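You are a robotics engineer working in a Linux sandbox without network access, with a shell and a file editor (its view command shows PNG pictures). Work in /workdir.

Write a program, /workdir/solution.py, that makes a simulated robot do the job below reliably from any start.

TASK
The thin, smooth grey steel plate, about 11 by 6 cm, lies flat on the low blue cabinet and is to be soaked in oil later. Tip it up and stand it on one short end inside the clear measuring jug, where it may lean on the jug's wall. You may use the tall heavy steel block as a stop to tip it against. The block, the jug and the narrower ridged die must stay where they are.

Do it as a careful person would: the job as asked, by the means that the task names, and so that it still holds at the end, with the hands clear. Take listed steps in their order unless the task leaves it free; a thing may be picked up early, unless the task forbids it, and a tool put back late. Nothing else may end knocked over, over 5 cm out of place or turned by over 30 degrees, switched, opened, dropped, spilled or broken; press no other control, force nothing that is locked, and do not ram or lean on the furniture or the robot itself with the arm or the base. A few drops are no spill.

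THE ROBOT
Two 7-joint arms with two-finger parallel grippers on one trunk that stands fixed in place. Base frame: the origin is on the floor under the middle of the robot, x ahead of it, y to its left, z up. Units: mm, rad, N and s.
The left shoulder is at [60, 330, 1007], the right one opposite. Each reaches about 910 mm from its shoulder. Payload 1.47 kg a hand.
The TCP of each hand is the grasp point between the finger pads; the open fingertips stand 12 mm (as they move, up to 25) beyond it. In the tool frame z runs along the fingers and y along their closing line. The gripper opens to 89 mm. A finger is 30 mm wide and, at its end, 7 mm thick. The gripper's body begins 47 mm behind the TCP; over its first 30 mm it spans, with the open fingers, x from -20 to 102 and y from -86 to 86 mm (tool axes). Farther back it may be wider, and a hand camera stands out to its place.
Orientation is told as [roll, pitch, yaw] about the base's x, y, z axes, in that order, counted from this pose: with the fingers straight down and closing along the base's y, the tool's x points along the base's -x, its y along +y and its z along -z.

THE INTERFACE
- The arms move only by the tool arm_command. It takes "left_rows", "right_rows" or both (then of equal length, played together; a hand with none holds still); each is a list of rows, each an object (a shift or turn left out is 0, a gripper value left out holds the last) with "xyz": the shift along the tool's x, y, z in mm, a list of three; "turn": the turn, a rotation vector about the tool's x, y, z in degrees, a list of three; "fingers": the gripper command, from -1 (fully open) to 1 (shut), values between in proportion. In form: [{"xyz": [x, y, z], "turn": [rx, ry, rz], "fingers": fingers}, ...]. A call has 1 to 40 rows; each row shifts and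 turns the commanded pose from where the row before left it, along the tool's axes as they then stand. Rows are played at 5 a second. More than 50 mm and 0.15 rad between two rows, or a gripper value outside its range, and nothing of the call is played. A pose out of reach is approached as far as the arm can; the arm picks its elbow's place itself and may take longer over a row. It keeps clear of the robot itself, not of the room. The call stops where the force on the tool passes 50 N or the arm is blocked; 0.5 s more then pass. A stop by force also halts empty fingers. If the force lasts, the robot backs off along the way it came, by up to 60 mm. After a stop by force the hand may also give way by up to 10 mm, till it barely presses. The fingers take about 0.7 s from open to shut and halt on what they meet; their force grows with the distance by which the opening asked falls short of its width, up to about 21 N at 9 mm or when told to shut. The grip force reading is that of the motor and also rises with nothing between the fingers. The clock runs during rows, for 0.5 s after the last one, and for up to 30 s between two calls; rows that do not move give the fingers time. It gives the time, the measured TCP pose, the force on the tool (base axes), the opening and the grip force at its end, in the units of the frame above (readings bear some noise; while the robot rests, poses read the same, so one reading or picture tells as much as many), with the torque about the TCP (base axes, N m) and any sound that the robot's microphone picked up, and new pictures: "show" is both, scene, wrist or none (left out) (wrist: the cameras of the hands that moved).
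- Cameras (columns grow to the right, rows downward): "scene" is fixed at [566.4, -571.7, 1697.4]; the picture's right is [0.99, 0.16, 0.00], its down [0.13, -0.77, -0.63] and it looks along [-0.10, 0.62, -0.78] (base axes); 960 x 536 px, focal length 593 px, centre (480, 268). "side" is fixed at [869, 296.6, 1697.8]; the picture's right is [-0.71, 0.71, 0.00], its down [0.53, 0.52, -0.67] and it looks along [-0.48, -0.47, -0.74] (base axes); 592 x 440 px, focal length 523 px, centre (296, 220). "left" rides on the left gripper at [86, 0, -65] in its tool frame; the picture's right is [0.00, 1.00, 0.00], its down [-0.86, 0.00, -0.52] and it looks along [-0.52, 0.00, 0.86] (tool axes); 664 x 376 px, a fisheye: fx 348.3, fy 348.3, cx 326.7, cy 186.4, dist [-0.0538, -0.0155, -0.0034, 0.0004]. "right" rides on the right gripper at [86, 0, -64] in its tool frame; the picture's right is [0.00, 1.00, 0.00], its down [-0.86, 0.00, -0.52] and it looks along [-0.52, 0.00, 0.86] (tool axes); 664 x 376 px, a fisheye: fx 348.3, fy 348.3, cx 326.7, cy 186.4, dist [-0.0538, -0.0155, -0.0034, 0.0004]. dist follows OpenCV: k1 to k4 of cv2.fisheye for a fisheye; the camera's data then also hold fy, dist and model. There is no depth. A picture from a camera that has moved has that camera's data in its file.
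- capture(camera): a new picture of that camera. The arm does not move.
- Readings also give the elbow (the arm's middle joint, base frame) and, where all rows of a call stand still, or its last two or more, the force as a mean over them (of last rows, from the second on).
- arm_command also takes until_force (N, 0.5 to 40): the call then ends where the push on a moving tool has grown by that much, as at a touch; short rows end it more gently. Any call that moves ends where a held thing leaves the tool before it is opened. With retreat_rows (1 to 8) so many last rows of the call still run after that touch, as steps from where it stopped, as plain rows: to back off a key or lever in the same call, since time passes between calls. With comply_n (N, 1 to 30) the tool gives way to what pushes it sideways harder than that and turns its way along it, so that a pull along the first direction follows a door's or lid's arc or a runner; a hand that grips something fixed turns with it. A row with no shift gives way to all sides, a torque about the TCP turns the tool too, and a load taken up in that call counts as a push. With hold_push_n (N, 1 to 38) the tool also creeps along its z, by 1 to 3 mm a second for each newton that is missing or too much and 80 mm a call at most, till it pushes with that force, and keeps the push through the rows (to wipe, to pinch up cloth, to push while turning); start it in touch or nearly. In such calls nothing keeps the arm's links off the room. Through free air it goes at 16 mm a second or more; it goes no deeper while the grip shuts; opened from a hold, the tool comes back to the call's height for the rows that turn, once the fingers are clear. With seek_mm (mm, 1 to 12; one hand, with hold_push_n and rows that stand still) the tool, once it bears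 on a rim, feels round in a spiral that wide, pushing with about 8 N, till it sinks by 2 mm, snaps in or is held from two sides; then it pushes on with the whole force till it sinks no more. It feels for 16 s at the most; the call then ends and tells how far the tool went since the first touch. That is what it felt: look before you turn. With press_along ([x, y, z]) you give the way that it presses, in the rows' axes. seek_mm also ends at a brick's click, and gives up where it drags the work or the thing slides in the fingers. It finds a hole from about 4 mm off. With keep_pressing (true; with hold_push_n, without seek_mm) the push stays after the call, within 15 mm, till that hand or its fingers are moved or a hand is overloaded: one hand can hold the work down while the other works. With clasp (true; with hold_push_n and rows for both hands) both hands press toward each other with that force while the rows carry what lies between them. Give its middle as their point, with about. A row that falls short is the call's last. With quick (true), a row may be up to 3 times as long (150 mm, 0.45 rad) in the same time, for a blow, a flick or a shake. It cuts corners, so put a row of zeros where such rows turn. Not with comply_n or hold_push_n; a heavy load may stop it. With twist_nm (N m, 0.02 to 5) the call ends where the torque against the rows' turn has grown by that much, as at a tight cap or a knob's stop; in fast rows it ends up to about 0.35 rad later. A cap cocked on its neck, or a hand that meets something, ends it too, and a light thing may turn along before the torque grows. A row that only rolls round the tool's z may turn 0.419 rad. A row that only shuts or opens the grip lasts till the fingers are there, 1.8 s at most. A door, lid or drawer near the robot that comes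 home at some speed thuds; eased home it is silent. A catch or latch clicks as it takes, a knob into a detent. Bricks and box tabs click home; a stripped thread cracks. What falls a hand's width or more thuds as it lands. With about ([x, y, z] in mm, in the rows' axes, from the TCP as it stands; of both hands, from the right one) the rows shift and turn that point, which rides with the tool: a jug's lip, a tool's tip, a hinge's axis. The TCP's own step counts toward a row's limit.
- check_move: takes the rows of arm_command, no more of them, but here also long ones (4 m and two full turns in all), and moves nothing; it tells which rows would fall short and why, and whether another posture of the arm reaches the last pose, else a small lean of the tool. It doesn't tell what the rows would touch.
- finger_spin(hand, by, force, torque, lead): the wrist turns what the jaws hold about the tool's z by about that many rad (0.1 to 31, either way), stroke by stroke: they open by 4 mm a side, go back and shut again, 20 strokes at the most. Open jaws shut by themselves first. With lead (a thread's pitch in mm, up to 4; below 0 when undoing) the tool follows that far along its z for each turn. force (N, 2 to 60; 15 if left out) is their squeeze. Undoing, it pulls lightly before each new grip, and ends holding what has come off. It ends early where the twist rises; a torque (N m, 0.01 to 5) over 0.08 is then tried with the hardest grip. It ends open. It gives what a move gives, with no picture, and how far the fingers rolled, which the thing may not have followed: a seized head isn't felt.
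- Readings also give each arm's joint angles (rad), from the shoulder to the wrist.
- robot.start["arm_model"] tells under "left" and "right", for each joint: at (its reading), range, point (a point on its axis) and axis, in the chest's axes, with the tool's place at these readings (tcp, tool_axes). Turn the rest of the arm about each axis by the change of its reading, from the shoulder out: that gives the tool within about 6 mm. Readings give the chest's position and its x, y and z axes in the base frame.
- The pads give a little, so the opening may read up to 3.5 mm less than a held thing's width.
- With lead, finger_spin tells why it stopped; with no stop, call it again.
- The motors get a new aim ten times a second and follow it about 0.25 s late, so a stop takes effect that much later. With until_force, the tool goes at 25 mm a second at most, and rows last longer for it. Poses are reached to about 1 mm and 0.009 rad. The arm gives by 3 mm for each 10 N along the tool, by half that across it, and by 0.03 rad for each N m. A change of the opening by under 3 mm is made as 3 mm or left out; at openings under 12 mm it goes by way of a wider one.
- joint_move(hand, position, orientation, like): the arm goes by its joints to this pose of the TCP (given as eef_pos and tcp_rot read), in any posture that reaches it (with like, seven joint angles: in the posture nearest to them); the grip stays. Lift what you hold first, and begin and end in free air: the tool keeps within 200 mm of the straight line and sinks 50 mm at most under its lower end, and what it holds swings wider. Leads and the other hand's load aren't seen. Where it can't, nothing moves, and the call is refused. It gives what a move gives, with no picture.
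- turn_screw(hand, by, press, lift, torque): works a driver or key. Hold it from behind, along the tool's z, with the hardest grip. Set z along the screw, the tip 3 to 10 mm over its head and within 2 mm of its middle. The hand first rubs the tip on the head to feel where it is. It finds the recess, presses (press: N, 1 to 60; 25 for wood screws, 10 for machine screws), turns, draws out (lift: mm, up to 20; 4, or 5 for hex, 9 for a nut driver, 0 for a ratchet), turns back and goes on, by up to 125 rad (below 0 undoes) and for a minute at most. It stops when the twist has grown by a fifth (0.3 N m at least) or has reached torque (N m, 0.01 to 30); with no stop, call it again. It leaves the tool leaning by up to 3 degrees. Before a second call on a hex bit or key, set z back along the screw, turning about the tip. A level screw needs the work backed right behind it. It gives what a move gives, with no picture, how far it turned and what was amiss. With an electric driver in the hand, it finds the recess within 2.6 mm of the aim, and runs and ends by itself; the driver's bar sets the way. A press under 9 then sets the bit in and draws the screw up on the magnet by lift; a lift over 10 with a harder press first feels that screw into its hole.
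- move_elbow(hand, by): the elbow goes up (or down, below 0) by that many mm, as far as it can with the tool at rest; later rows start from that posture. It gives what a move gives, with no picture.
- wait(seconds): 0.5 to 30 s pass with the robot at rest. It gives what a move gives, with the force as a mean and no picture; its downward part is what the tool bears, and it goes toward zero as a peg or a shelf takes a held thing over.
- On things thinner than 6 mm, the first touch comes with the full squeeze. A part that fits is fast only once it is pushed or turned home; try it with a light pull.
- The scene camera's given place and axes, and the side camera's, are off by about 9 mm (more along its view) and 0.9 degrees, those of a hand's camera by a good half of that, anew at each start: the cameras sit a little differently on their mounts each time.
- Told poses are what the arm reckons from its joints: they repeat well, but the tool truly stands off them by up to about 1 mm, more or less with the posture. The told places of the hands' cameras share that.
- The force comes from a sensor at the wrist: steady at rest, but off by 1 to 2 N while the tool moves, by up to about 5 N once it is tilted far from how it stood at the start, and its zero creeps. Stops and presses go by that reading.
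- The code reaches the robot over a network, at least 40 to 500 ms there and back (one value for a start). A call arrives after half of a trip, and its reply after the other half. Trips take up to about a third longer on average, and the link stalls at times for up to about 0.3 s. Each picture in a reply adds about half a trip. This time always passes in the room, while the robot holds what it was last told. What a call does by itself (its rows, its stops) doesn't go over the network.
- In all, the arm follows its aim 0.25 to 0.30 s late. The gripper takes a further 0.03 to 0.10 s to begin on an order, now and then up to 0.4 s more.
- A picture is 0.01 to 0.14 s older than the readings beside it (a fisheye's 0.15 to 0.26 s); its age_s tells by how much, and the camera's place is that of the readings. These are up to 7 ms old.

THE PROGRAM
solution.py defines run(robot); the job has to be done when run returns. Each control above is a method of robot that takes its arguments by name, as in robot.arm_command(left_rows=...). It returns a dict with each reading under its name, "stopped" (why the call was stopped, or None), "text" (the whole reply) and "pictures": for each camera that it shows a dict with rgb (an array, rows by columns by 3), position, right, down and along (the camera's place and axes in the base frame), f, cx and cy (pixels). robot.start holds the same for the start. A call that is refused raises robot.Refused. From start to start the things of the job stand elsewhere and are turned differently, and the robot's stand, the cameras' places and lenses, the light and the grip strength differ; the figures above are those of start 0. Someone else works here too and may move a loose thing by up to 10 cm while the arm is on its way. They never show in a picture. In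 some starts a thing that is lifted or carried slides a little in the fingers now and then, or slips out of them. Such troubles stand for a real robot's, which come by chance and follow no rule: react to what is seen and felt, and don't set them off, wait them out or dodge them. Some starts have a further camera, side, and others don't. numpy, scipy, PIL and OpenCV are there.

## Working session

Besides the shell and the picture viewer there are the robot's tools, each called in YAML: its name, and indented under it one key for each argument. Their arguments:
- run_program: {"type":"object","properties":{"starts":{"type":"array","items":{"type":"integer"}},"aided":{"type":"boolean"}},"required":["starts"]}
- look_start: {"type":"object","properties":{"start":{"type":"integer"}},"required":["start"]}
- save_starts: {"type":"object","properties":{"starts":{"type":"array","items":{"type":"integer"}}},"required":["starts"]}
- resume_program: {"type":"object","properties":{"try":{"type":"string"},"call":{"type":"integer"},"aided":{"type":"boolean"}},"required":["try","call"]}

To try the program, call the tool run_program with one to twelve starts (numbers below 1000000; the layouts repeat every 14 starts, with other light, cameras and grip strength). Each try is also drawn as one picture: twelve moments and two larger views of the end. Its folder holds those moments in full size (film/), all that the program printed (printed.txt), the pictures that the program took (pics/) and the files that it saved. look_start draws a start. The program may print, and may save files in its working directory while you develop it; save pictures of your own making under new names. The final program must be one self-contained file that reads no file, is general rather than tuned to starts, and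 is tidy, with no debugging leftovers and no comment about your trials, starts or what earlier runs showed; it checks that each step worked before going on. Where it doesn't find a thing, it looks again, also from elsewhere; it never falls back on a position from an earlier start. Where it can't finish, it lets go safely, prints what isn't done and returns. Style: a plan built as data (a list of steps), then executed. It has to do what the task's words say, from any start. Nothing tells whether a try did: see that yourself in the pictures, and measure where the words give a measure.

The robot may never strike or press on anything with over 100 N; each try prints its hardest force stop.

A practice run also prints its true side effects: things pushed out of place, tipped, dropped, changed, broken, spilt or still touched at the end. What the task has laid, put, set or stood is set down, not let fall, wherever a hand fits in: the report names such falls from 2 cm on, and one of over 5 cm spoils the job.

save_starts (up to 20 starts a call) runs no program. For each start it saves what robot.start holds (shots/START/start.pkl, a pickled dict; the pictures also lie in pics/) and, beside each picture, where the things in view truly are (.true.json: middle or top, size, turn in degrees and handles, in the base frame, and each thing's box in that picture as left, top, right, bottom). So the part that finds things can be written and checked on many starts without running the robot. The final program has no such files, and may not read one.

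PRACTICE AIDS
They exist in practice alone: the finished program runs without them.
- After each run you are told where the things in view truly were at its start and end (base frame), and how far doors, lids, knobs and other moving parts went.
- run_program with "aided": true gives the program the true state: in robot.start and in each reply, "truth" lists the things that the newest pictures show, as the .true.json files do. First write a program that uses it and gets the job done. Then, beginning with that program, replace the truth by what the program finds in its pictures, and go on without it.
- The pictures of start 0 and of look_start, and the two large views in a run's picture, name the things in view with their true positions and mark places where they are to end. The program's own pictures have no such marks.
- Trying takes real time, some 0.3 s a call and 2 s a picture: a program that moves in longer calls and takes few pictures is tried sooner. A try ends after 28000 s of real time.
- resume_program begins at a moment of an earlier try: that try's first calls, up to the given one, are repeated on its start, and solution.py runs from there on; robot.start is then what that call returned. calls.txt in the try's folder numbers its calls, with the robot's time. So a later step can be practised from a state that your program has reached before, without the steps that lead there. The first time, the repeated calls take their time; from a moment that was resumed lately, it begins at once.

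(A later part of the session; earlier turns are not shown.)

```bash
cd /workdir && cat src/f_work.py; cat dev/build.sh dev/debug.py dev/t7.py
```

```text
# ---------------------------------------------------------------- doing

class Trouble(Exception):
    """A step's check failed: the rest of the plan is void and the cabinet is surveyed anew."""


class Changed(Trouble):
    """A thing was seen somewhere else than planned for; planning anew is enough."""


class Worker:
    """Plays steps on the robot and keeps track of what they did to the scene."""

    def __init__(self, robot):
        self.robot, self.reply = robot, robot.start
        chest, axes = np.array(robot.start["chest position"]), np.array(robot.start["chest axes"])
        self.scene = Scene({hand: chest + robot.start["arm_model"][hand]["point"][0] @ axes for hand in HANDS})
        self.aims = {hand: np.array(SURVEY[0][hand], float) for hand in HANDS}
        self.first_views = [View(robot.start, hand) for hand in HANDS]
        self.mounts = self.height = None
        self.holder = self.load = None
        self.trail = []                     # the poses passed since the plate was gripped

    # ---- moving

    def pose(self, hand):
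        """The measured pose, its angles wound like those last aimed at."""
        tcp, axes = tool_pose(self.reply, hand)
        aim = self.aims[hand]
        lean = np.degrees(np.arccos(np.clip(-axes[2, 2], -1, 1)))
        heading = aim[3] + wrap(bearing(axes[:, 2]) - aim[3]) * (lean > 3)
        spin = bearing(axes[:, 0] @ axes_of([0, 0, 0, heading, lean, 0]))
        return np.array([*tcp, heading, lean, aim[5] + wrap(spin - aim[5])])

    def poses(self):
        return {hand: self.pose(hand) for hand in HANDS}

    def rows(self, hand, poses):
        (tcp, axes), rows = tool_pose(self.reply, hand), []
        for pose in poses:
            turn = Rotation.from_matrix(axes.T @ axes_of(pose)).as_rotvec(degrees=True)
            rows.append({"xyz": ((pose[:3] - tcp) @ axes).tolist(), "turn": turn.tolist()})
            tcp, axes = pose[:3], axes_of(pose)
        return rows

    def command(self, rows, **options):
        self.reply = self.robot.arm_command(**{hand + "_rows": part for hand, part in rows.items()}, **options)
        if DEBUG: debug_reply(self, rows, options)

    def play(self, paths, stride, turn=7.5, opening=None, **options):
        """Move hands along their paths together. Tells why the move was stopped, if it was."""
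        tracks = {hand: densify([self.pose(hand), *path], stride, turn) for hand, path in paths.items()}
        for first in range(0, max(map(len, tracks.values())), 38):
            parts = {hand: track[first:first + 38] or track[-1:] for hand, track in tracks.items()}
            count = max(map(len, parts.values())) + (0 if options else 2)
            rows = {hand: (self.rows(hand, part) + [{}] * count)[:count] for hand, part in parts.items()}
            if opening is not None:
                rows = {hand: [{**row, "fingers": 1 - opening / 44} for row in part] for hand, part in rows.items()}
            self.command(rows, **options)
            for hand, part in parts.items():
                self.note_progress(hand, part)
            if self.load and self.reply[self.holder + "_opening"] < self.load.width - 6:
                self.holder = self.load = None
                raise Trouble("the plate slipped out of the fingers")
            if self.reply["stopped"]:
                return self.reply["stopped"]
        return None

    def note_progress(self, hand, poses):
        """Remember how far along these poses the hand got."""
        tcp, axes = tool_pose(self.reply, hand)
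        gaps = [np.linalg.norm(pose[:3] - tcp) + 50 * np.linalg.norm(axes_of(pose) - axes) for pose in poses]
        passed = poses[:np.argmin(gaps) + 1]
        self.aims[hand] = passed[-1]
        if hand == self.holder:
            self.trail += passed

    def arrive(self, hand, goal, stopped):
        tcp, axes = tool_pose(self.reply, hand)
        if stopped or np.linalg.norm(tcp - goal[:3]) > 6 or np.linalg.norm(axes - axes_of(goal)) > 0.06:
            raise Trouble(f"the {hand} hand did not arrive: {stopped or 'it fell short'}")

    def playable(self, steps):
        """Whether the arm that handles the plate can follow the whole plan."""
        hand = steps[-1].hand
        path = [self.pose(hand)] + [pose for step in steps if step.hand == hand for pose in step.path]
        reply = self.robot.check_move(**{hand + "_rows": self.rows(hand, densify(path, 400, 45))[:40]})
        if DEBUG: print('  check', reply["text"][:200])
        return "fall short" not in reply["text"]

    def view(self, hand):
        self.command({hand: [{}] * 2}, show="wrist")
        view = View(self.reply, hand, self.mounts[hand])
        if hand == self.holder:
            tcp, axes = tool_pose(self.reply, hand)
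            view.hide(tcp + self.load.points @ axes.T)
        return view

    # ---- the actions that steps name

    def move(self, step):
        there = np.abs(np.array(step.path) - self.pose(step.hand)).max() < 2 and step.opening is None
        if not there:
            stride = 30 if step.hand == self.holder else 42
            self.arrive(step.hand, step.path[-1], self.play({step.hand: step.path}, stride, opening=step.opening))

    def creep(self, step):
        """Move slowly where nothing should be touched."""
        self.arrive(step.hand, step.path[-1], self.play({step.hand: step.path}, 10, until_force=5))

    def look(self, step):
        """Check that the step's thing, and what else is in sight, is where the plan has it."""
        view, changes = self.view(step.hand), []
        for name, thing in self.scene.things.items():
            if name == "plate" and self.load:
                continue
            seen = find_again(view, thing)
            if seen is None and name == step.thing:
                raise Trouble(f"the {name} is no longer in sight")
            if seen and displacement(thing, seen) > (step.tolerance if name == step.thing else 15):
                self.scene.things[name] = seen
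                changes.append(f"the {name} is {displacement(thing, seen):.0f} mm from where it was taken to be")
        if changes:
            raise Changed("; ".join(changes))

    def follow(self, step):
        """See where the step's thing has come to be."""
        seen = find_again(self.view(step.hand), self.scene.things[step.thing])
        if seen is None:
            raise Trouble(f"the {step.thing} is not in sight where it was left")
        self.scene.things[step.thing] = seen

    def grip(self, step):
        pose = self.pose(step.hand)
        load = Load.gripped(self.scene.things["plate"], pose)
        self.command({step.hand: [{"fingers": 1}]})
        opening = self.reply[step.hand + "_opening"]
        if not -4 < opening - load.width < 2.5:
            self.command({step.hand: [{"fingers": 1 - min(load.width + 30, WIDE_OPEN) / 44}]})
            raise Trouble(f"the fingers shut to {opening:.0f} mm, not to {load.width} mm")
        self.holder, self.load, self.trail = step.hand, load, [pose]

    def lift(self, step):
        self.arrive(step.hand, step.path[-1], self.play({step.hand: step.path}, 12))

    def set_down(self, step):
        """Lower the plate until it bears on its support twice at the same height."""
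        hand, rest = step.hand, step.path[-1]
        touched = np.inf
        for _ in range(4):
            if not self.play({hand: [shifted(rest, -UP * 7)]}, 4, until_force=3.5):
                break
            before, touched = touched, self.pose(hand)[2]
            if before - touched < 1.5:
                return
        raise Trouble("the plate found no support where it was lowered")

    def lower(self, step):
        """Lower the plate as far as the hand fits in; a touch may end that sooner."""
        self.play({step.hand: step.path}, 4, until_force=3.5)

    def let_go(self, step):
        self.command({step.hand: [{"fingers": 1 - step.opening / 44}]})
        if self.reply[step.hand + "_opening"] < self.load.width + 4:
            raise Trouble("the fingers did not open")
        self.scene.things["plate"] = self.load.rested(self.pose(step.hand), step.height)
        self.holder = self.load = None

    def rake(self, step):
        self.arrive(step.hand, step.path[-1], self.play({step.hand: step.path}, 10, until_force=25))

    # ---- the job

    def execute(self, steps):
        for step in steps:
            if DEBUG: print(' step', step.action, step.hand, [p.round().astype(int).tolist() for p in step.path[-1:]])
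            getattr(self, step.action)(step)

    def withdraw(self):
        """Put a held plate back the way it came, and take both hands clear."""
        if self.load:
            hand, home = self.holder, self.trail[0]
            back = [pose for pose in self.trail[::-1] if pose[2] > home[2] + 25] or [self.pose(hand)]
            self.execute([Step("move", hand, back),
                          Step("set_down", hand, [home]),
                          Step("let_go", hand, opening=min(self.load.width + 30, WIDE_OPEN), height=self.height)])
        if self.scene.things:
            self.execute([Step("move", hand, self.scene.route(hand, pose, REST[hand], WIDE_OPEN))
                          for hand, pose in self.poses().items()])

    def survey(self):
        """Find everything afresh; if something is missing, look once more from other places."""
        self.withdraw()
        views, self.first_views = self.first_views, []
        for shift in ([0, 0, 0], [-50, 0, -60]):
            for station in SURVEY:
                goals = {hand: shifted(np.array(pose, float), shift) for hand, pose in station.items()}
                stopped = self.play({hand: [goal] for hand, goal in goals.items()}, 42, opening=WIDE_OPEN)
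                for hand, goal in goals.items():
                    self.arrive(hand, goal, stopped)
                self.command({hand: [{}] * 2 for hand in HANDS}, show="wrist")
                views += [View(self.reply, hand, self.mounts[hand] if self.mounts else (0,) * 6) for hand in HANDS]
            if self.mounts is None:
                self.mounts, self.height = calibrate(views) or (None, None)
            cabinet, things = find_all(views, self.height) if self.mounts else (None, {})
            missing = sorted({"plate", "jug", "block", "die"} - set(things))
            if not missing:
                break
            views = views if self.mounts is None else []
        if {"plate", "jug"} & set(missing):
            raise Trouble("not found: " + ", ".join(missing))
        self.scene.cabinet, self.scene.things = cabinet, things

    def plan(self):
        """The steps of the next stage."""
        scene, poses = self.scene, self.poses()
        if self.load:
            steps = jug_steps(scene, self.holder, self.load, poses[self.holder])
            plans = [steps] if steps else []
        else:
            plans = (steps for stage in stages(scene) for steps in islice(stage(scene, poses), 8))
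        for steps in plans:
            if self.playable(steps):
                return steps
        raise Trouble("no way was found to go on from here")


def displacement(before, after):
    """How far a thing has moved; a box's turn counts by the way that its ends went."""
    turn = 0 if before.size == JUG else np.radians(wrap(after.yaw - before.yaw, 180))
    return max(np.linalg.norm(after.foot - before.foot), abs(turn) * 100)


def run(robot):
    worker = Worker(robot)
    surveyed, troubles, done = False, 0, False
    for _ in range(40):
        try:
            if not surveyed:
                worker.survey()
                surveyed = True
            done = worker.load is None and worker.scene.plate_in_jug()
            if done or troubles > 7:
                break
            worker.execute(worker.plan())
        except Changed as change:
            print(f"Planning anew: {change}.")
        except (Trouble, robot.Refused) as trouble:
            print(f"Looking again: {trouble}.")
            surveyed, troubles = False, troubles + 1
            if troubles > 7:
                break
    try:
        worker.withdraw()
    except (Trouble, robot.Refused) as trouble:
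        print(f"The hands could not be taken clear: {trouble}.")
    print("The plate stands in the jug." if done else "Not done: the plate does not stand in the jug.")
#!/bin/bash
# build.sh debug [extra.py] | build.sh final
cd /workdir
if [ "$1" = final ]; then cat src/[a-f]_*.py | grep -v "if DEBUG:" > solution.py
else cat src/[a-f]_*.py dev/debug.py $2 > solution.py; fi
python3 -m py_compile solution.py && wc -l solution.py

import pickle, time
DEBUG = True
LOG = []
def debug_reply(w, rows, options):
    r = w.reply
    LOG.append((list(rows), options, r))
    for h in rows:
        t = {o['name']: o for o in r.get('truth') or []}.get('steel plate') if options.get('show') else None
        print('   >', r['time'], h[0], len(rows[h]), r[h + '_eef_pos'], 'F', r[h + '_wrist_force'], 'op', r[h + '_opening'], 'q', np.round(r[h + '_joint angles'], 1).tolist(), (r['stopped'] or '')[:110], (t['centre'], t['yaw'], t['tilt']) if t else '', [l for l in r['text'].split('\n') if 'sound' in l or 'hear' in l] or '')
_run = run
def run(robot):
    LOG.clear(); LOG.append((['left', 'right'], {'show': 'start'}, robot.start))
    try:
        _run(robot)
    finally:
        pickle.dump(LOG, open('log.pkl', 'wb'))
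import pickle,time,json,sys
exec(open('/workdir/solution.py').read())
np.set_printoptions(suppress=True,linewidth=200)
def layouts():
    import glob
    out={}
    for d in sorted(glob.glob('/workdir/runs/00[45]_start*')):
        L=dict(pickle.load(open(d+'/log.pkl','rb'))); T={o['name']:o for r in L.values() for o in r['truth']}
        f=lambda n,s,off=0:Thing(np.array([*T[n]['centre'][:2],840.])-off*toward(T[n]['yaw']),T[n]['yaw'],s)
        th=dict(plate=f('steel plate',PLATE),jug=f('oil jug',JUG,14),block=f('steel block',BLOCK),die=f('rolling die',DIE),bin=f('parts bin',BIN))
        out[int(d.split('start')[1])%14]=(Thing(th['block'].foot+[205,-145,0],0,CABINET),th)
    return out
import os
if not os.path.exists('/workdir/dev/lay.pkl'): pickle.dump({k:(vars(c),{n:vars(t) for n,t in th.items()}) for k,(c,th) in layouts().items()},open('/workdir/dev/lay.pkl','wb'))
LAY={k:(Thing(**c),{n:Thing(**t) for n,t in th.items()}) for k,(c,th) in pickle.load(open('/workdir/dev/lay.pkl','rb')).items()}
SH={'left':np.array([60,330,1007.]),'right':np.array([60,-330,1007.])}
def simulate(sc,verbose=True):
    poses={h:REST[h] for h in HANDS}; out=[]
    for k in range(6):
        t=time.time()
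        for st in stages(sc):
            steps=next(st(sc,poses),None)
            if steps: break
        else: out.append('FAIL'); break
        P=[s.path[-1] for s in steps if s.action in('creep','set_down','lower','rake')]
        out.append('%s(%.1fs) '%(st.__name__[:-6],time.time()-t)+(' '.join(str(p.round().astype(int).tolist()) for p in (P[0],P[-1])) if verbose else ''))
        if st is insert_plans: break
        if st is rake_plans:
            d=(P[-1]-P[0])[:3]; d*= 1-7/np.linalg.norm(d); sc=sc.with_plate(replace(sc.things['plate'],foot=sc.things['plate'].foot+d))
        else: sc=sc.with_plate(Load.gripped(sc.things['plate'],P[0]).rested(P[-1],840))
    return out
if __name__=='__main__':
    for k in sorted(LAY): print(k,*simulate(Scene(SH,*LAY[k])),sep=' | ')
```

```bash
cd /workdir && dev/build.sh debug && time python3 dev/t7.py; python3 - <<'E'
import pickle
import numpy as np
L=pickle.load(open('/workdir/dev/lay.pkl','rb'))
for k in sorted(L):
    c,th=L[k]
    print(k,'cab',c['foot'][:2].round(),' '.join('%s %s %d'%(n,t['foot'][:2].round().astype(int).tolist(),t['yaw']) for n,t in th.items()))
E
```

```text
1104 solution.py
0 | fetch(0.1s) [737, -203, 867, -34, 20, 0] [763, -135, 867, 15, 20, 0] | tip(0.1s) [759, -137, 867, 15, 50, 0] [751, -149, 901, 45, 40, 180] | insert(0.0s) [759, -129, 962, -45, 40, 0] [530, 34, 966, -32, 40, 0]
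1 | tip(0.1s) [722, -151, 867, -64, 50, 0] [694, -12, 901, 57, 40, 180] | insert(0.0s) [702, 7, 945, -33, 15, 0] [721, 254, 949, -7, 15, 0]
2 | tip(0.1s) [749, -100, 867, 68, 50, 0] [734, 18, 901, 58, 40, 180] | insert(0.0s) [742, 37, 945, -32, 15, 0] [802, 302, 949, -2, 15, 0]
3 | fetch(0.1s) [783, -154, 867, -20, 20, 0] [743, -86, 867, 20, 20, 0] | tip(0.1s) [739, -87, 867, 20, 50, 0] [752, -100, 901, 49, 40, 180] | insert(0.0s) [760, -80, 954, -41, 30, 0] [571, 44, 958, -29, 30, 0]
4 | tip(0.1s) [733, -94, 867, -4, 50, 0] [743, -61, 901, 52, 40, 180] | insert(0.0s) [750, -41, 951, -38, 25, 0] [772, 179, 955, -12, 25, 0]
5 | fetch(0.1s) [707, -130, 867, -10, 20, 0] [724, -116, 867, 48, 20, 0] | tip(0.1s) [721, -120, 867, 48, 50, 0] [721, -134, 901, 78, 40, 180] | insert(0.0s) [721, -114, 945, -12, 15, 0] [498, -2, 949, 37, 15, 0]
6 | rake(0.1s) [807, -124, 871, 35, 25, 0] [773, -148, 871, 35, 25, 0] | fetch(0.1s) [739, -170, 867, -55, 20, 0] [743, -135, 867, 16, 20, 0] | tip(0.1s) [739, -137, 867, 16, 50, 0] [731, -149, 901, 46, 40, 180] | insert(0.0s) [739, -129, 958, -44, 35, 0] [681, 91, 962, -21, 35, 0]
7 | tip(0.1s) [782, -148, 867, 46, 50, 0] [771, -139, 901, 46, 40, 180] | insert(0.1s) [778, -118, 962, -44, 45, 0] [749, 62, 972, -21, 45, 0]
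8 | tip(0.1s) [761, -155, 867, 72, 50, 0] [772, -120, 901, 47, 40, 180] | insert(0.0s) [778, -99, 962, -43, 40, 0] [679, 59, 966, -24, 40, 0]
9 | tip(0.1s) [695, -152, 867, 0, 50, 0] [713, -81, 901, 52, 40, 180] | insert(0.0s) [720, -61, 951, -38, 25, 0] [846, 233, 955, -7, 25, 0]
10 | tip(0.1s) [703, -106, 867, 81, 50, 0] [733, -51, 901, 53, 40, 180] | insert(0.0s) [741, -32, 948, -37, 20, 0] [663, 155, 952, -16, 20, 0]
11 | fetch(0.1s) [679, -106, 867, -57, 20, 0] [703, -76, 867, 22, 20, 0] | tip(0.1s) [699, -77, 867, 22, 50, 0] [693, -91, 901, 52, 40, 180] | insert(0.0s) [701, -72, 948, -38, 20, 0] [807, 210, 952, -9, 20, 0]
12 | FAIL
13 | tip(0.1s) [756, -111, 867, 58, 50, 0] [732, -100, 901, 50, 40, 180] | insert(0.0s) [740, -81, 951, -40, 25, 0] [721, 126, 955, -17, 25, 0]
0 cab [725.  25.] plate [738, -204] -34 jug [538, 29] 167 block [520, 170] 0 die [584, -135] -3 bin [955, -90] 0
1 cab [725.  25.] plate [725, -157] -64 jug [725, 253] 168 block [520, 170] 0 die [509, -135] -3 bin [955, -90] 0
2 cab [725.  75.] plate [751, -94] -112 jug [806, 302] -7 block [520, 220] 0 die [609, -85] -3 bin [955, -40] 0
3 cab [725.  75.] plate [785, -155] -20 jug [577, 40] 169 block [520, 220] 0 die [550, -173] -3 bin [955, -40] 0
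4 cab [775.  75.] plate [739, -94] 176 jug [777, 178] -152 block [570, 220] 0 die [600, -146] -3 bin [1005, -40] 0
5 cab [725.  25.] plate [709, -130] 170 jug [501, 0] 179 block [520, 170] 0 die [550, -175] -3 bin [955, -90] 0
6 cab [725.  25.] plate [769, -151] 125 jug [688, 88] -113 block [520, 170] 0 die [478, -135] -3 bin [955, -90] 0
7 cab [725.  75.] plate [786, -143] 46 jug [758, 58] -150 block [520, 220] 0 die [550, -162] -3 bin [955, -40] 0
8 cab [725.  75.] plate [763, -149] 72 jug [687, 55] -127 block [520, 220] 0 die [550, -135] -3 bin [955, -40] 0
9 cab [725.  75.] plate [701, -152] 180 jug [852, 232] 101 block [520, 220] 0 die [526, -85] -3 bin [955, -40] 0
10 cab [725. 125.] plate [704, -100] 81 jug [667, 154] 8 block [520, 270] 0 die [550, -127] -3 bin [955, 10] 0
11 cab [725.  25.] plate [680, -107] -57 jug [812, 209] 78 block [520, 170] 0 die [550, -172] -3 bin [955, -90] 0
12 cab [725.  75.] plate [740, -140] -64 jug [656, 230] 96 block [520, 220] 0 die [490, -85] -3 bin [955, -40] 0
13 cab [725.  75.] plate [759, -106] 58 jug [727, 124] 35 block [520, 220] 0 die [550, -169] -3 bin [955, -40] 0
real	0m2.496s
user	0m2.633s
sys	0m0.060s
```

run_program:
  starts: [9]
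  aided: true

```text
start 9: the program ran to its end; ended at 261 s after 112 calls; force stops 0; side effects: none; picture: runs/007_start9/film.png
truly, at the start (base frame, mm): steel plate middle [701.0, -152.0, 847.0], turned 180.0 degrees; oil jug middle [849.0, 246.0, 912.0], turned 101.0 degrees; rolling die middle [526.0, -85.0, 851.0], turned -3.0 degrees
truly, at the end (base frame, mm): steel plate middle [729.0, -61.0, 895.0], turned 52.0 degrees; oil jug middle [849.0, 246.0, 912.0], turned 101.0 degrees; steel block middle [520.0, 220.0, 900.0], turned 0.0 degrees
truly, parts that move: roller cabinet dies drawer slides from 0 (shut) to 360 (open) mm: 0 at the start, 0 to 0 on the way, 0 at the end
.5, -1.0, -0.9, 1.4, -1.2, 2.0, 0.7]   
   > 242.2 r 7 [540.2, -129.4, 1170.1] F [-0.2, -0.5, 0.1] op 88.8 q [-0.5, 1.3, 2.4, 1.5, -1.5, 2.2, 0.8]   
   > 243.4 l 2 [539.9, 150.1, 1219.7] F [-0.3, -0.6, 0.0] op 88.8 q [2.5, -1.0, -0.9, 1.4, -1.2, 2.0, 0.7]  ([729.0, -61.0, 895.0], 52.0, 90) 
   > 243.4 r 2 [540.3, -129.5, 1170.0] F [-0.3, -0.5, 0.0] op 88.8 q [-0.5, 1.3, 2.4, 1.5, -1.5, 2.2, 0.8]  ([729.0, -61.0, 895.0], 52.0, 90) 
    find (624, 580, 14) [723.3  75.4 840.9] 180.2 0.65
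    find (120, 120, 145) [850.8 231.3 840.9] 155.9 0.5
    find (80, 60, 120) [519.7 220.4 840.9] 1.0 0.45
    find (100, 40, 22) [526.6 -85.  840.9] 177.1 0.8
    find (136, 266, 75) [953.2 -38.6 840.9] 0.0 0.73
    find (110, 60, 14) [853.9 318.1 840.9] 85.4 0.21
    find (110, 14, 60) [495.7 259.9 840.9] 0.6 0.32
    find (60, 14, 110) [729.  -61.1 840.9] 141.9 0.74
    find (60, 14, 110) [811.9 230.1 844.9] 81.3 0.2
  check every row is in reach
 step move right [[430, -340, 1230, 10, 20, 0]]
   > 248.3 r 8 [429.2, -340.9, 1229.9] F [-0.3, -0.6, -0.1] op 88.8 q [-0.9, 1.4, 2.8, 1.7, -1.3, 2.5, 0.9]   
 step move left [[701, -39, 1015, -38, 25, 0]]
   > 251.1 l 10 [700.3, -38.7, 1014.3] F [-0.7, -0.7, -0.4] op 50.7 q [3.0, -1.3, -1.4, 1.1, -1.6, 1.5, 0.3]   
 step look left []
   > 252.2 l 2 [700.3, -38.5, 1014.4] F [-0.7, -0.7, -0.4] op 50.7 q [3.0, -1.3, -1.4, 1.1, -1.6, 1.5, 0.3]  ([729.0, -61.0, 895.0], 52.0, 90) 
    again (120, 120, 145) [0. 0. 0.] 0.0 0.0
    find (120, 120, 145) [774.1 115.5 840.9] 109.0 0.0
    again (80, 60, 120) [0. 0. 0.] 0.0 0.0
    find (80, 60, 120) [389.7  90.4 840.9] 0.0 0.0
    again (100, 40, 22) [1.9 0.9 0. ] -2.7 0.0
    find (100, 40, 22) [ 558.9 -177.8  840.9] 2.8 0.26
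    again (136, 266, 75) [-3.8 -3.1  0. ] 1.0 0.0
    find (136, 266, 75) [913.4 -41.8 840.9] -0.4 0.0
    again (60, 14, 110) [1.1 0.7 0. ] 0.2 0.79
 step move left [[704, -42, 1006, -38, 25, 0]]
   > 253.9 l 3 [704.7, -41.0, 1005.9] F [-0.8, -0.8, 0.0] op 50.7 q [3.0, -1.3, -1.4, 1.1, -1.6, 1.5, 0.3]   
 step creep left [[724, -57, 952, -38, 25, 0]]
   > 256.7 l 6 [721.3, -54.3, 960.6] F [-0.9, -0.8, -0.4] op 50.7 q [3.1, -1.3, -1.6, 1.0, -1.4, 1.3, 0.3]   
Looking again: the left hand did not arrive: it fell short.
 step move left [[430, 340, 1230, -10, 20, 0]]
   > 260.8 l 16 [427.5, 338.4, 1229.5] F [-0.2, -0.7, -0.1] op 50.7 q [1.7, -1.1, -0.6, 1.8, -0.9, 2.0, 0.6]   
 step move right [[430, -340, 1230, 10, 20, 0]]
Not done: the plate does not stand in the jug.
```

```bash
cd /workdir && head -c 9000 runs/007_start9/printed.txt; echo; grep -n "Looking\|Planning" runs/007_start9/printed.txt
```

```text
   > 4.1 l 17 [599.7, 270.6, 1219.2] F [-2.2, -1.0, -1.0] op 88.8 q [0.2, 0.2, -0.6, 1.3, 1.0, 1.8, -1.6]   
   > 4.1 r 17 [599.7, -190.1, 1200.3] F [-1.0, 1.5, -0.4] op 88.8 q [0.6, 0.2, -0.8, 1.5, 1.0, 1.6, -1.6]   
   > 5.2 l 2 [599.5, 270.5, 1219.3] F [-2.2, -1.0, -0.9] op 88.8 q [0.2, 0.2, -0.6, 1.3, 1.0, 1.8, -1.6]  ([701.0, -152.0, 847.0], 180.0, 0) 
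   > 5.2 r 2 [599.9, -190.2, 1199.9] F [-1.1, 1.5, -0.5] op 88.8 q [0.6, 0.2, -0.8, 1.5, 1.0, 1.6, -1.6]  ([701.0, -152.0, 847.0], 180.0, 0) 
   > 8.6 l 12 [700.7, 198.9, 1190.4] F [-0.7, -1.5, 0.4] op 88.8 q [0.6, 0.2, -0.5, 1.4, 0.1, 1.0, -0.1]   
   > 8.6 r 12 [680.0, -129.9, 1169.9] F [-0.6, 0.0, -0.2] op 88.8 q [1.0, 0.2, -0.8, 1.5, 0.1, 0.9, 0.1]   
   > 9.7 l 2 [700.6, 199.0, 1190.4] F [-0.6, -1.6, 0.4] op 88.8 q [0.6, 0.2, -0.5, 1.4, 0.1, 1.0, -0.1]  ([701.0, -152.0, 847.0], 180.0, 0) 
   > 9.7 r 2 [680.0, -130.0, 1169.9] F [-0.6, 0.0, -0.2] op 88.8 q [1.0, 0.2, -0.8, 1.5, 0.1, 0.9, 0.1]  ([701.0, -152.0, 847.0], 180.0, 0) 
   > 12.0 l 7 [540.6, 149.1, 1220.7] F [-0.6, -0.9, 0.1] op 88.8 q [0.8, -0.0, -0.4, 1.5, -0.0, 1.4, 0.0]   
   > 12.0 r 7 [540.3, -130.2, 1171.0] F [-0.1, 0.0, -0.5] op 88.8 q [1.1, -0.1, -0.7, 1.6, -0.1, 1.3, 0.1]   
   > 13.1 l 2 [540.5, 148.8, 1220.5] F [-0.5, -0.9, 0.0] op 88.8 q [0.8, -0.0, -0.4, 1.5, -0.0, 1.4, 0.0]  ([701.0, -152.0, 847.0], 180.0, 0) 
   > 13.1 r 2 [540.3, -130.2, 1171.0] F [-0.2, 0.1, -0.4] op 88.8 q [1.1, -0.1, -0.7, 1.6, -0.1, 1.3, 0.1]  ([701.0, -152.0, 847.0], 180.0, 0) 
  calib 3.0 898 med 0.48 [-2.600e+00 -4.000e-01  5.000e+00 -3.000e-01 -1.000e-01  2.000e-01
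  1.700e+00 -3.700e+00  4.600e+00 -3.000e-01 -2.000e-01 -2.000e-01
  8.408e+02]
  calib 2.0 2574 med 0.48 [-2.100e+00 -6.000e-01  5.300e+00 -3.000e-01 -2.000e-01  1.000e-01
  1.500e+00 -3.800e+00  4.700e+00 -3.000e-01 -2.000e-01 -2.000e-01
  8.409e+02]
    find (624, 580, 14) [725.1  74.7 840.9] 180.2 0.61
    find (120, 120, 145) [852.1 232.2 840.9] 101.1 0.75
    find (80, 60, 120) [519.3 219.4 840.9] 1.2 0.52
    find (100, 40, 22) [526.8 -85.2 840.9] 176.9 0.86
    find (136, 266, 75) [954.1 -38.3 840.9] -0.0 0.77
    find (110, 60, 14) [ 702.1 -152.   840.9] 180.0 0.92
    find (110, 14, 60) [ 697.4 -132.6  840.9] 0.5 0.27
    find (60, 14, 110) [1018.8 -206.5  840.9] 177.2 0.47
    find (60, 14, 110) [808.7 225.7 844.9] 97.8 0.23
  check every row is in reach
 step move left [[430, 340, 1230, -10, 20, 0]]
   > 21.9 l 8 [429.8, 340.3, 1231.2] F [-0.4, -0.7, 0.0] op 88.8 q [0.7, -0.6, -0.4, 1.9, -0.3, 1.5, 0.1]   
 step move right [[619, -152, 932, 0, 50, 0]]
   > 24.5 r 9 [619.0, -151.2, 932.1] F [-0.6, -0.1, -0.2] op 88.8 q [1.0, 0.2, -0.7, 2.2, -1.7, 0.1, 2.0]   
 step look right []
   > 25.7 r 2 [619.0, -151.3, 932.2] F [-0.5, -0.1, -0.2] op 88.8 q [1.0, 0.2, -0.7, 2.2, -1.7, 0.1, 2.0]  ([701.0, -152.0, 847.0], 180.0, 0) 
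    again (120, 120, 145) [0. 0. 0.] 0.0 0.0
    find (120, 120, 145) [723.1 103.2 840.9] 0.0 0.0
    again (80, 60, 120) [0. 0. 0.] 0.0 0.0
    find (80, 60, 120) [389.3  89.4 840.9] 0.0 0.0
    again (100, 40, 22) [0. 0. 0.] 0.0 0.0
    find (100, 40, 22) [ 655.9 -140.8  840.9] 142.2 0.18
    again (136, 266, 75) [0. 0. 0.] 0.0 0.0
    find (136, 266, 75) [845.8 -54.5 840.9] 109.8 0.0
    again (110, 60, 14) [ 0.  -1.3  0. ] 0.0 0.96
 step move right [[650, -152, 906, 0, 50, 0]]
   > 27.3 r 3 [649.3, -152.4, 905.6] F [-0.7, -0.3, -0.3] op 88.8 q [0.9, 0.4, -0.7, 2.0, -1.9, 0.0, 2.2]   
 step creep right [[696, -152, 868, 0, 50, 0]]
   > 30.5 r 6 [695.8, -151.2, 868.0] F [-0.5, 0.1, 0.3] op 88.8 q [0.7, 0.6, -0.5, 1.8, -2.0, -0.0, 2.3]   
 step look right []
   > 31.6 r 2 [695.6, -151.3, 867.7] F [-0.7, 0.0, -0.1] op 88.8 q [0.7, 0.6, -0.5, 1.8, -2.0, -0.0, 2.3]  ([701.0, -152.0, 847.0], 180.0, 0) 
    again (120, 120, 145) [0. 0. 0.] 0.0 0.0
    find (120, 120, 145) [723.1 103.2 840.9] 0.0 0.0
    again (80, 60, 120) [0. 0. 0.] 0.0 0.0
    find (80, 60, 120) [389.3  89.4 840.9] 0.0 0.0
    again (100, 40, 22) [0. 0. 0.] 0.0 0.0
    find (100, 40, 22) [654.  -49.1 840.9] 19.5 0.0
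    again (136, 266, 75) [0. 0. 0.] 0.0 0.0
    find (136, 266, 75) [849.4 -76.2 840.9] 126.3 0.0
    again (110, 60, 14) [-0.3 -1.3  0. ] 0.0 0.97
 step grip right []
   > 33.9 r 1 [695.7, -151.7, 867.4] F [-1.3, 0.0, 0.3] op 59.9 q [0.7, 0.6, -0.5, 1.8, -2.0, -0.0, 2.3]   
 step lift right [[696, -152, 900, 0, 50, 0]]
   > 35.6 r 5 [696.2, -151.6, 900.5] F [-0.8, 0.1, -6.7] op 59.9 q [0.9, 0.6, -0.8, 1.8, -1.6, -0.1, 2.0]   
 step move right [[713, -81, 934, 52, 40, 180]]
   > 41.5 r 26 [711.7, -80.9, 932.5] F [-0.9, 0.7, -7.2] op 59.9 q [-0.3, 0.6, 0.8, 1.7, 0.0, 0.4, 2.4]   
 step set_down right [[713, -81, 902, 52, 40, 180]]
   > 44.4 r 10 [713.4, -81.3, 901.4] F [-0.9, 0.8, -5.4] op 59.9 q [-0.3, 0.7, 0.7, 1.8, 0.0, 0.3, 2.4] stopped in row 10 (right hand): the force on the tool changed by as much as was asked; the commanded pose now   
   > 45.6 r 2 [712.4, -81.2, 901.3] F [-0.7, 0.9, -5.0] op 59.9 q [-0.3, 0.7, 0.7, 1.8, 0.0, 0.3, 2.4] stopped in row 2 (right hand): the force on the tool changed by as much as was asked; the commanded pose now l  
 step let_go right []
   > 47.0 r 1 [713.5, -80.6, 901.4] F [-0.8, 0.8, -0.1] op 88.8 q [-0.3, 0.7, 0.7, 1.8, 0.0, 0.3, 2.4]   
 step move right [[673, -131, 979, 52, 40, 180]]
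   > 48.7 r 5 [672.6, -131.9, 978.7] F [-0.8, 0.9, -0.3] op 88.8 q [-0.6, 0.4, 1.0, 1.9, 0.2, 0.4, 2.3]   
  check every row is in reach
 step move right [[430, -340, 1230, 10, 20, 0]]
   > 54.6 r 23 [430.4, -339.6, 1230.2] F [-0.3, 0.3, -0.3] op 88.8 q [-1.9, 0.8, 2.5, 1.8, -0.6, 1.7, 0.4]   
 step move left [[698, -43, 1015, -39, 25, 0]]
   > 58.3 l 15 [697.3, -42.8, 1014.9] F [-1.2, -0.7, 0.0] op 50.7 q [0.8, 0.7, -0.4, 1.2, 0.4, 0.9, -0.3]   
 step look left []
   > 59.5 l 2 [697.2, -42.5, 1014.8] F [-1.2, -0.9, -0.2] op 50.7 q [0.8, 0.7, -0.4, 1.2, 0.4, 0.9, -0.3]  ([729.0, -61.0, 895.0], 52.0, 90) 
    again (120, 120, 145) [0. 0. 0.] 0.0 0.0
    find (120, 120, 145) [773.5 114.4 840.9] 108.8 0.0
    again (80, 60, 120) [0. 0. 0.] 0.0 0.0
    find (80, 60, 120) [389.3  89.4 840.9] 0.0 0.0
    again (100, 40, 22) [ 2.9 -1.2  0. ] 0.2 0.0
    find (100, 40, 22) [ 558.4 -180.6  840.9] 4.6 0.29
    again (136, 266, 75) [-2.3  0.5  0. ] 1.0 0.0
    find (136, 266, 75) [915.4 -39.3 840.9] 1.2 0.0
    again (60, 14, 110) [6.  3.7 0. ] -0.2 0.78
Planning anew: the plate is 7 mm from where it was taken to be.
  check every row is in reach
 step move right [[430, -340, 1230, 10, 20, 0]]
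 step move left [[704, -39, 1015, -39, 25, 0]]
   > 61.4 l 3 [703.9, -38.8, 1015.6] F [-1.1, -0.9, -0.2] op 50.7 q [0.7, 0.7, -0.4, 1.1, 0.4, 1.0, -0.4]   
 step look left []
   > 62.6 l 2 [703.8, -38.8, 1015.6] F [-1.0, -0.9, -0.2] op 50.7 q [0.7, 0.7, -0.4, 1.1, 0.4, 1.0, -0.4]  ([729.0, -61.0, 895.0], 52.0, 90) 
    again (120, 120, 145) [0. 0. 0.] 0.0 0.0
    find (120, 120, 145) [772.5 117.9 840.9] 108.4 0.0
    again (80, 60, 120) [0. 0. 0.] 0.0 0.0
    find (80, 60, 120) [389.3  89.4 840.9] 0.0 0.0
    again (100, 40, 22) [ 2.4 -0.2  0. ] 0.2 0.0
    find (100, 40, 22) [ 616.  -168.8  840.9] 20.4 0.25
    again (136, 266, 75) [-1.2  0.1  0. ] 1.3 0.0
    find (136, 266, 75) [918.2 -38.3 840.9] 3.0 0.62
    again (60, 14, 110) [ 0.3 -0.2  0. ] 0.6 0.74
 step move left [[707, -41, 1006, -39, 25, 0]]
   > 64.3 l 3 [707.0, -41.4, 1005.9] F [-1.0, -0.9, -0.1] op 50.7 q [0.7, 0.7, -0.4, 1.1, 0.4, 0.9, -0.4]   
 step creep left [[727, -57, 952, -39, 25, 0]]
   > 67.4 l 6 [726.6, -57.4, 951.9] F [-1.0, -0.8, 0.2] op 50.7 q [0.7, 0.8, -0.3, 1.0, 0.4, 0.9, -0.4]   
 step look left []
   > 68.6 l 2 [726.3, -57.2, 952.0] F [-1.1, -0.8, -0.1] op 50.7 q [0.7, 0.8, -0.3, 1.0, 0.4, 0.9, -0.4]  ([729.0, -61.0, 895.0], 52.0, 90) 
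    again (120, 120, 145) [0. 0. 0.] 0.0 0.0
    find (120, 120, 145) [723.1 103.2 840.9] 0.0 0.0
    again (80, 60, 120) [0. 0. 0.] 0.0 0.0
    find (80, 60, 120) [389.3  89.4 840.9] 0.0 0.0
    again (100, 40, 22) [0. 0. 0.] 0.0 0.0
    find (100, 40, 22) [ 646.6 -159.3  840.9] 21.6 0.25
    again (136, 266, 75) [-5.1 11.   0. ] 0.2 0.0
    find (136, 266, 75) [829.  -87.2 840.9] 1.7 0.34
    again (60, 14, 110) [-0.4 -0.8  0. ] 3.1 0.36
    find (60, 14, 110) [765.1 -66.4 840.9] 19.1 0.33
Looking again: the plate is no longer in sight.
 step move left [[430, 340, 1230, -10, 20, 0]]
   > 72.9 l 16 [431.0, 340.7, 1229.4] F [-0.6, -0.8, 0.0] op 50.7 q [0.7, -0.6, -0.5, 1.9, -0.3, 1.5, 0.1]   
 step move right [[430, -340, 1230, 10, 20, 0]]
   > 76.2 l 13 [599.5, 269.8, 1219.8] F [-2.2, -0.9, -1.0] op 88.8 q [1.9, -0.8, -1.4, 1.4, -0.0, 1.4, -1.1]   
   > 76.2 r 13 [600.3, -190.5, 1199.4] F [-1.0, 1.4, -0.1] op 88.8 q [-1.0, 1.2, 2.0, 1.5, -0.6, 1.3, -0.7]   
   > 77.3 l 2 [599.4, 269.9, 1219.9] F [-2.1, -0.8, -0.9] op 88.8 q [1.9, -0.8, -1.4, 1.4, -0.0, 1.4, -1.1]  ([729.0, -61.0, 895.0], 52.0, 90) 
   > 77.3 r 2 [600.0, -190.4, 1199.4] F [-0.8, 1.3, -0.2] op 88.8 q [-1.0, 1.2, 2.0, 1.5, -0.6, 1.3, -0.7]  ([729.0, -61.0, 895.0], 52.0, 90) 
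   
88:Planning anew: the plate is 7 mm from where it was taken to be.
120:Looking again: the plate is no longer in sight.
162:Looking again: the plate is no longer in sight.
204:Looking again: the plate is no longer in sight.
246:Looking again: the plate is no longer in sight.
288:Looking again: the plate is no longer in sight.
333:Looking again: the left hand did not arrive: it fell short.
375:Looking again: the plate is no longer in sight.
420:Looking again: the left hand did not arrive: it fell short.
```

```bash
cd /workdir && ls runs/007_start9/pics | head -30; python3 - <<'E'
import pickle,cv2,numpy as np
L=pickle.load(open('/workdir/runs/007_start9/log.pkl','rb'))
ims=[]
for hs,o,r in L:
    if o.get('show')=='wrist' and 25<r['time']<69:
        for h in hs:
            if h in r['pictures']:
                im=r['pictures'][h]['rgb'][...,::-1].copy(); cv2.putText(im,'%s %.1f'%(h,r['time']),(5,20),0,0.6,(0,255,255),2); ims.append(im)
ims=ims[:2]+ims[3:5]
cv2.imwrite('/workdir/dev/v.png',np.vstack([np.hstack(ims[:2]),np.hstack(ims[2:4])]))
print(L[0][2]['arm_model']['left']['range'])
E
```

```text
000_left.json
000_left.png
000_right.json
000_right.png
000_scene.json
000_scene.png
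000_side.json
000_side.png
002_left.json
002_left.png
002_right.json
002_right.png
005_left.json
005_left.png
005_right.json
005_right.png
008_left.json
008_left.png
008_right.json
008_right.png
013_right.json
013_right.png
017_right.json
017_right.png
032_left.json
032_left.png
036_left.json
036_left.png
040_left.json
040_left.png
[[-3.05433, 3.05433], [-2.02458, 2.05949], [-3.05433, 3.05433], [-0.05236, 3.15905], [-3.05433, 3.05433], [-1.65806, 3.10669], [-3.05433, 3.05433]]
```

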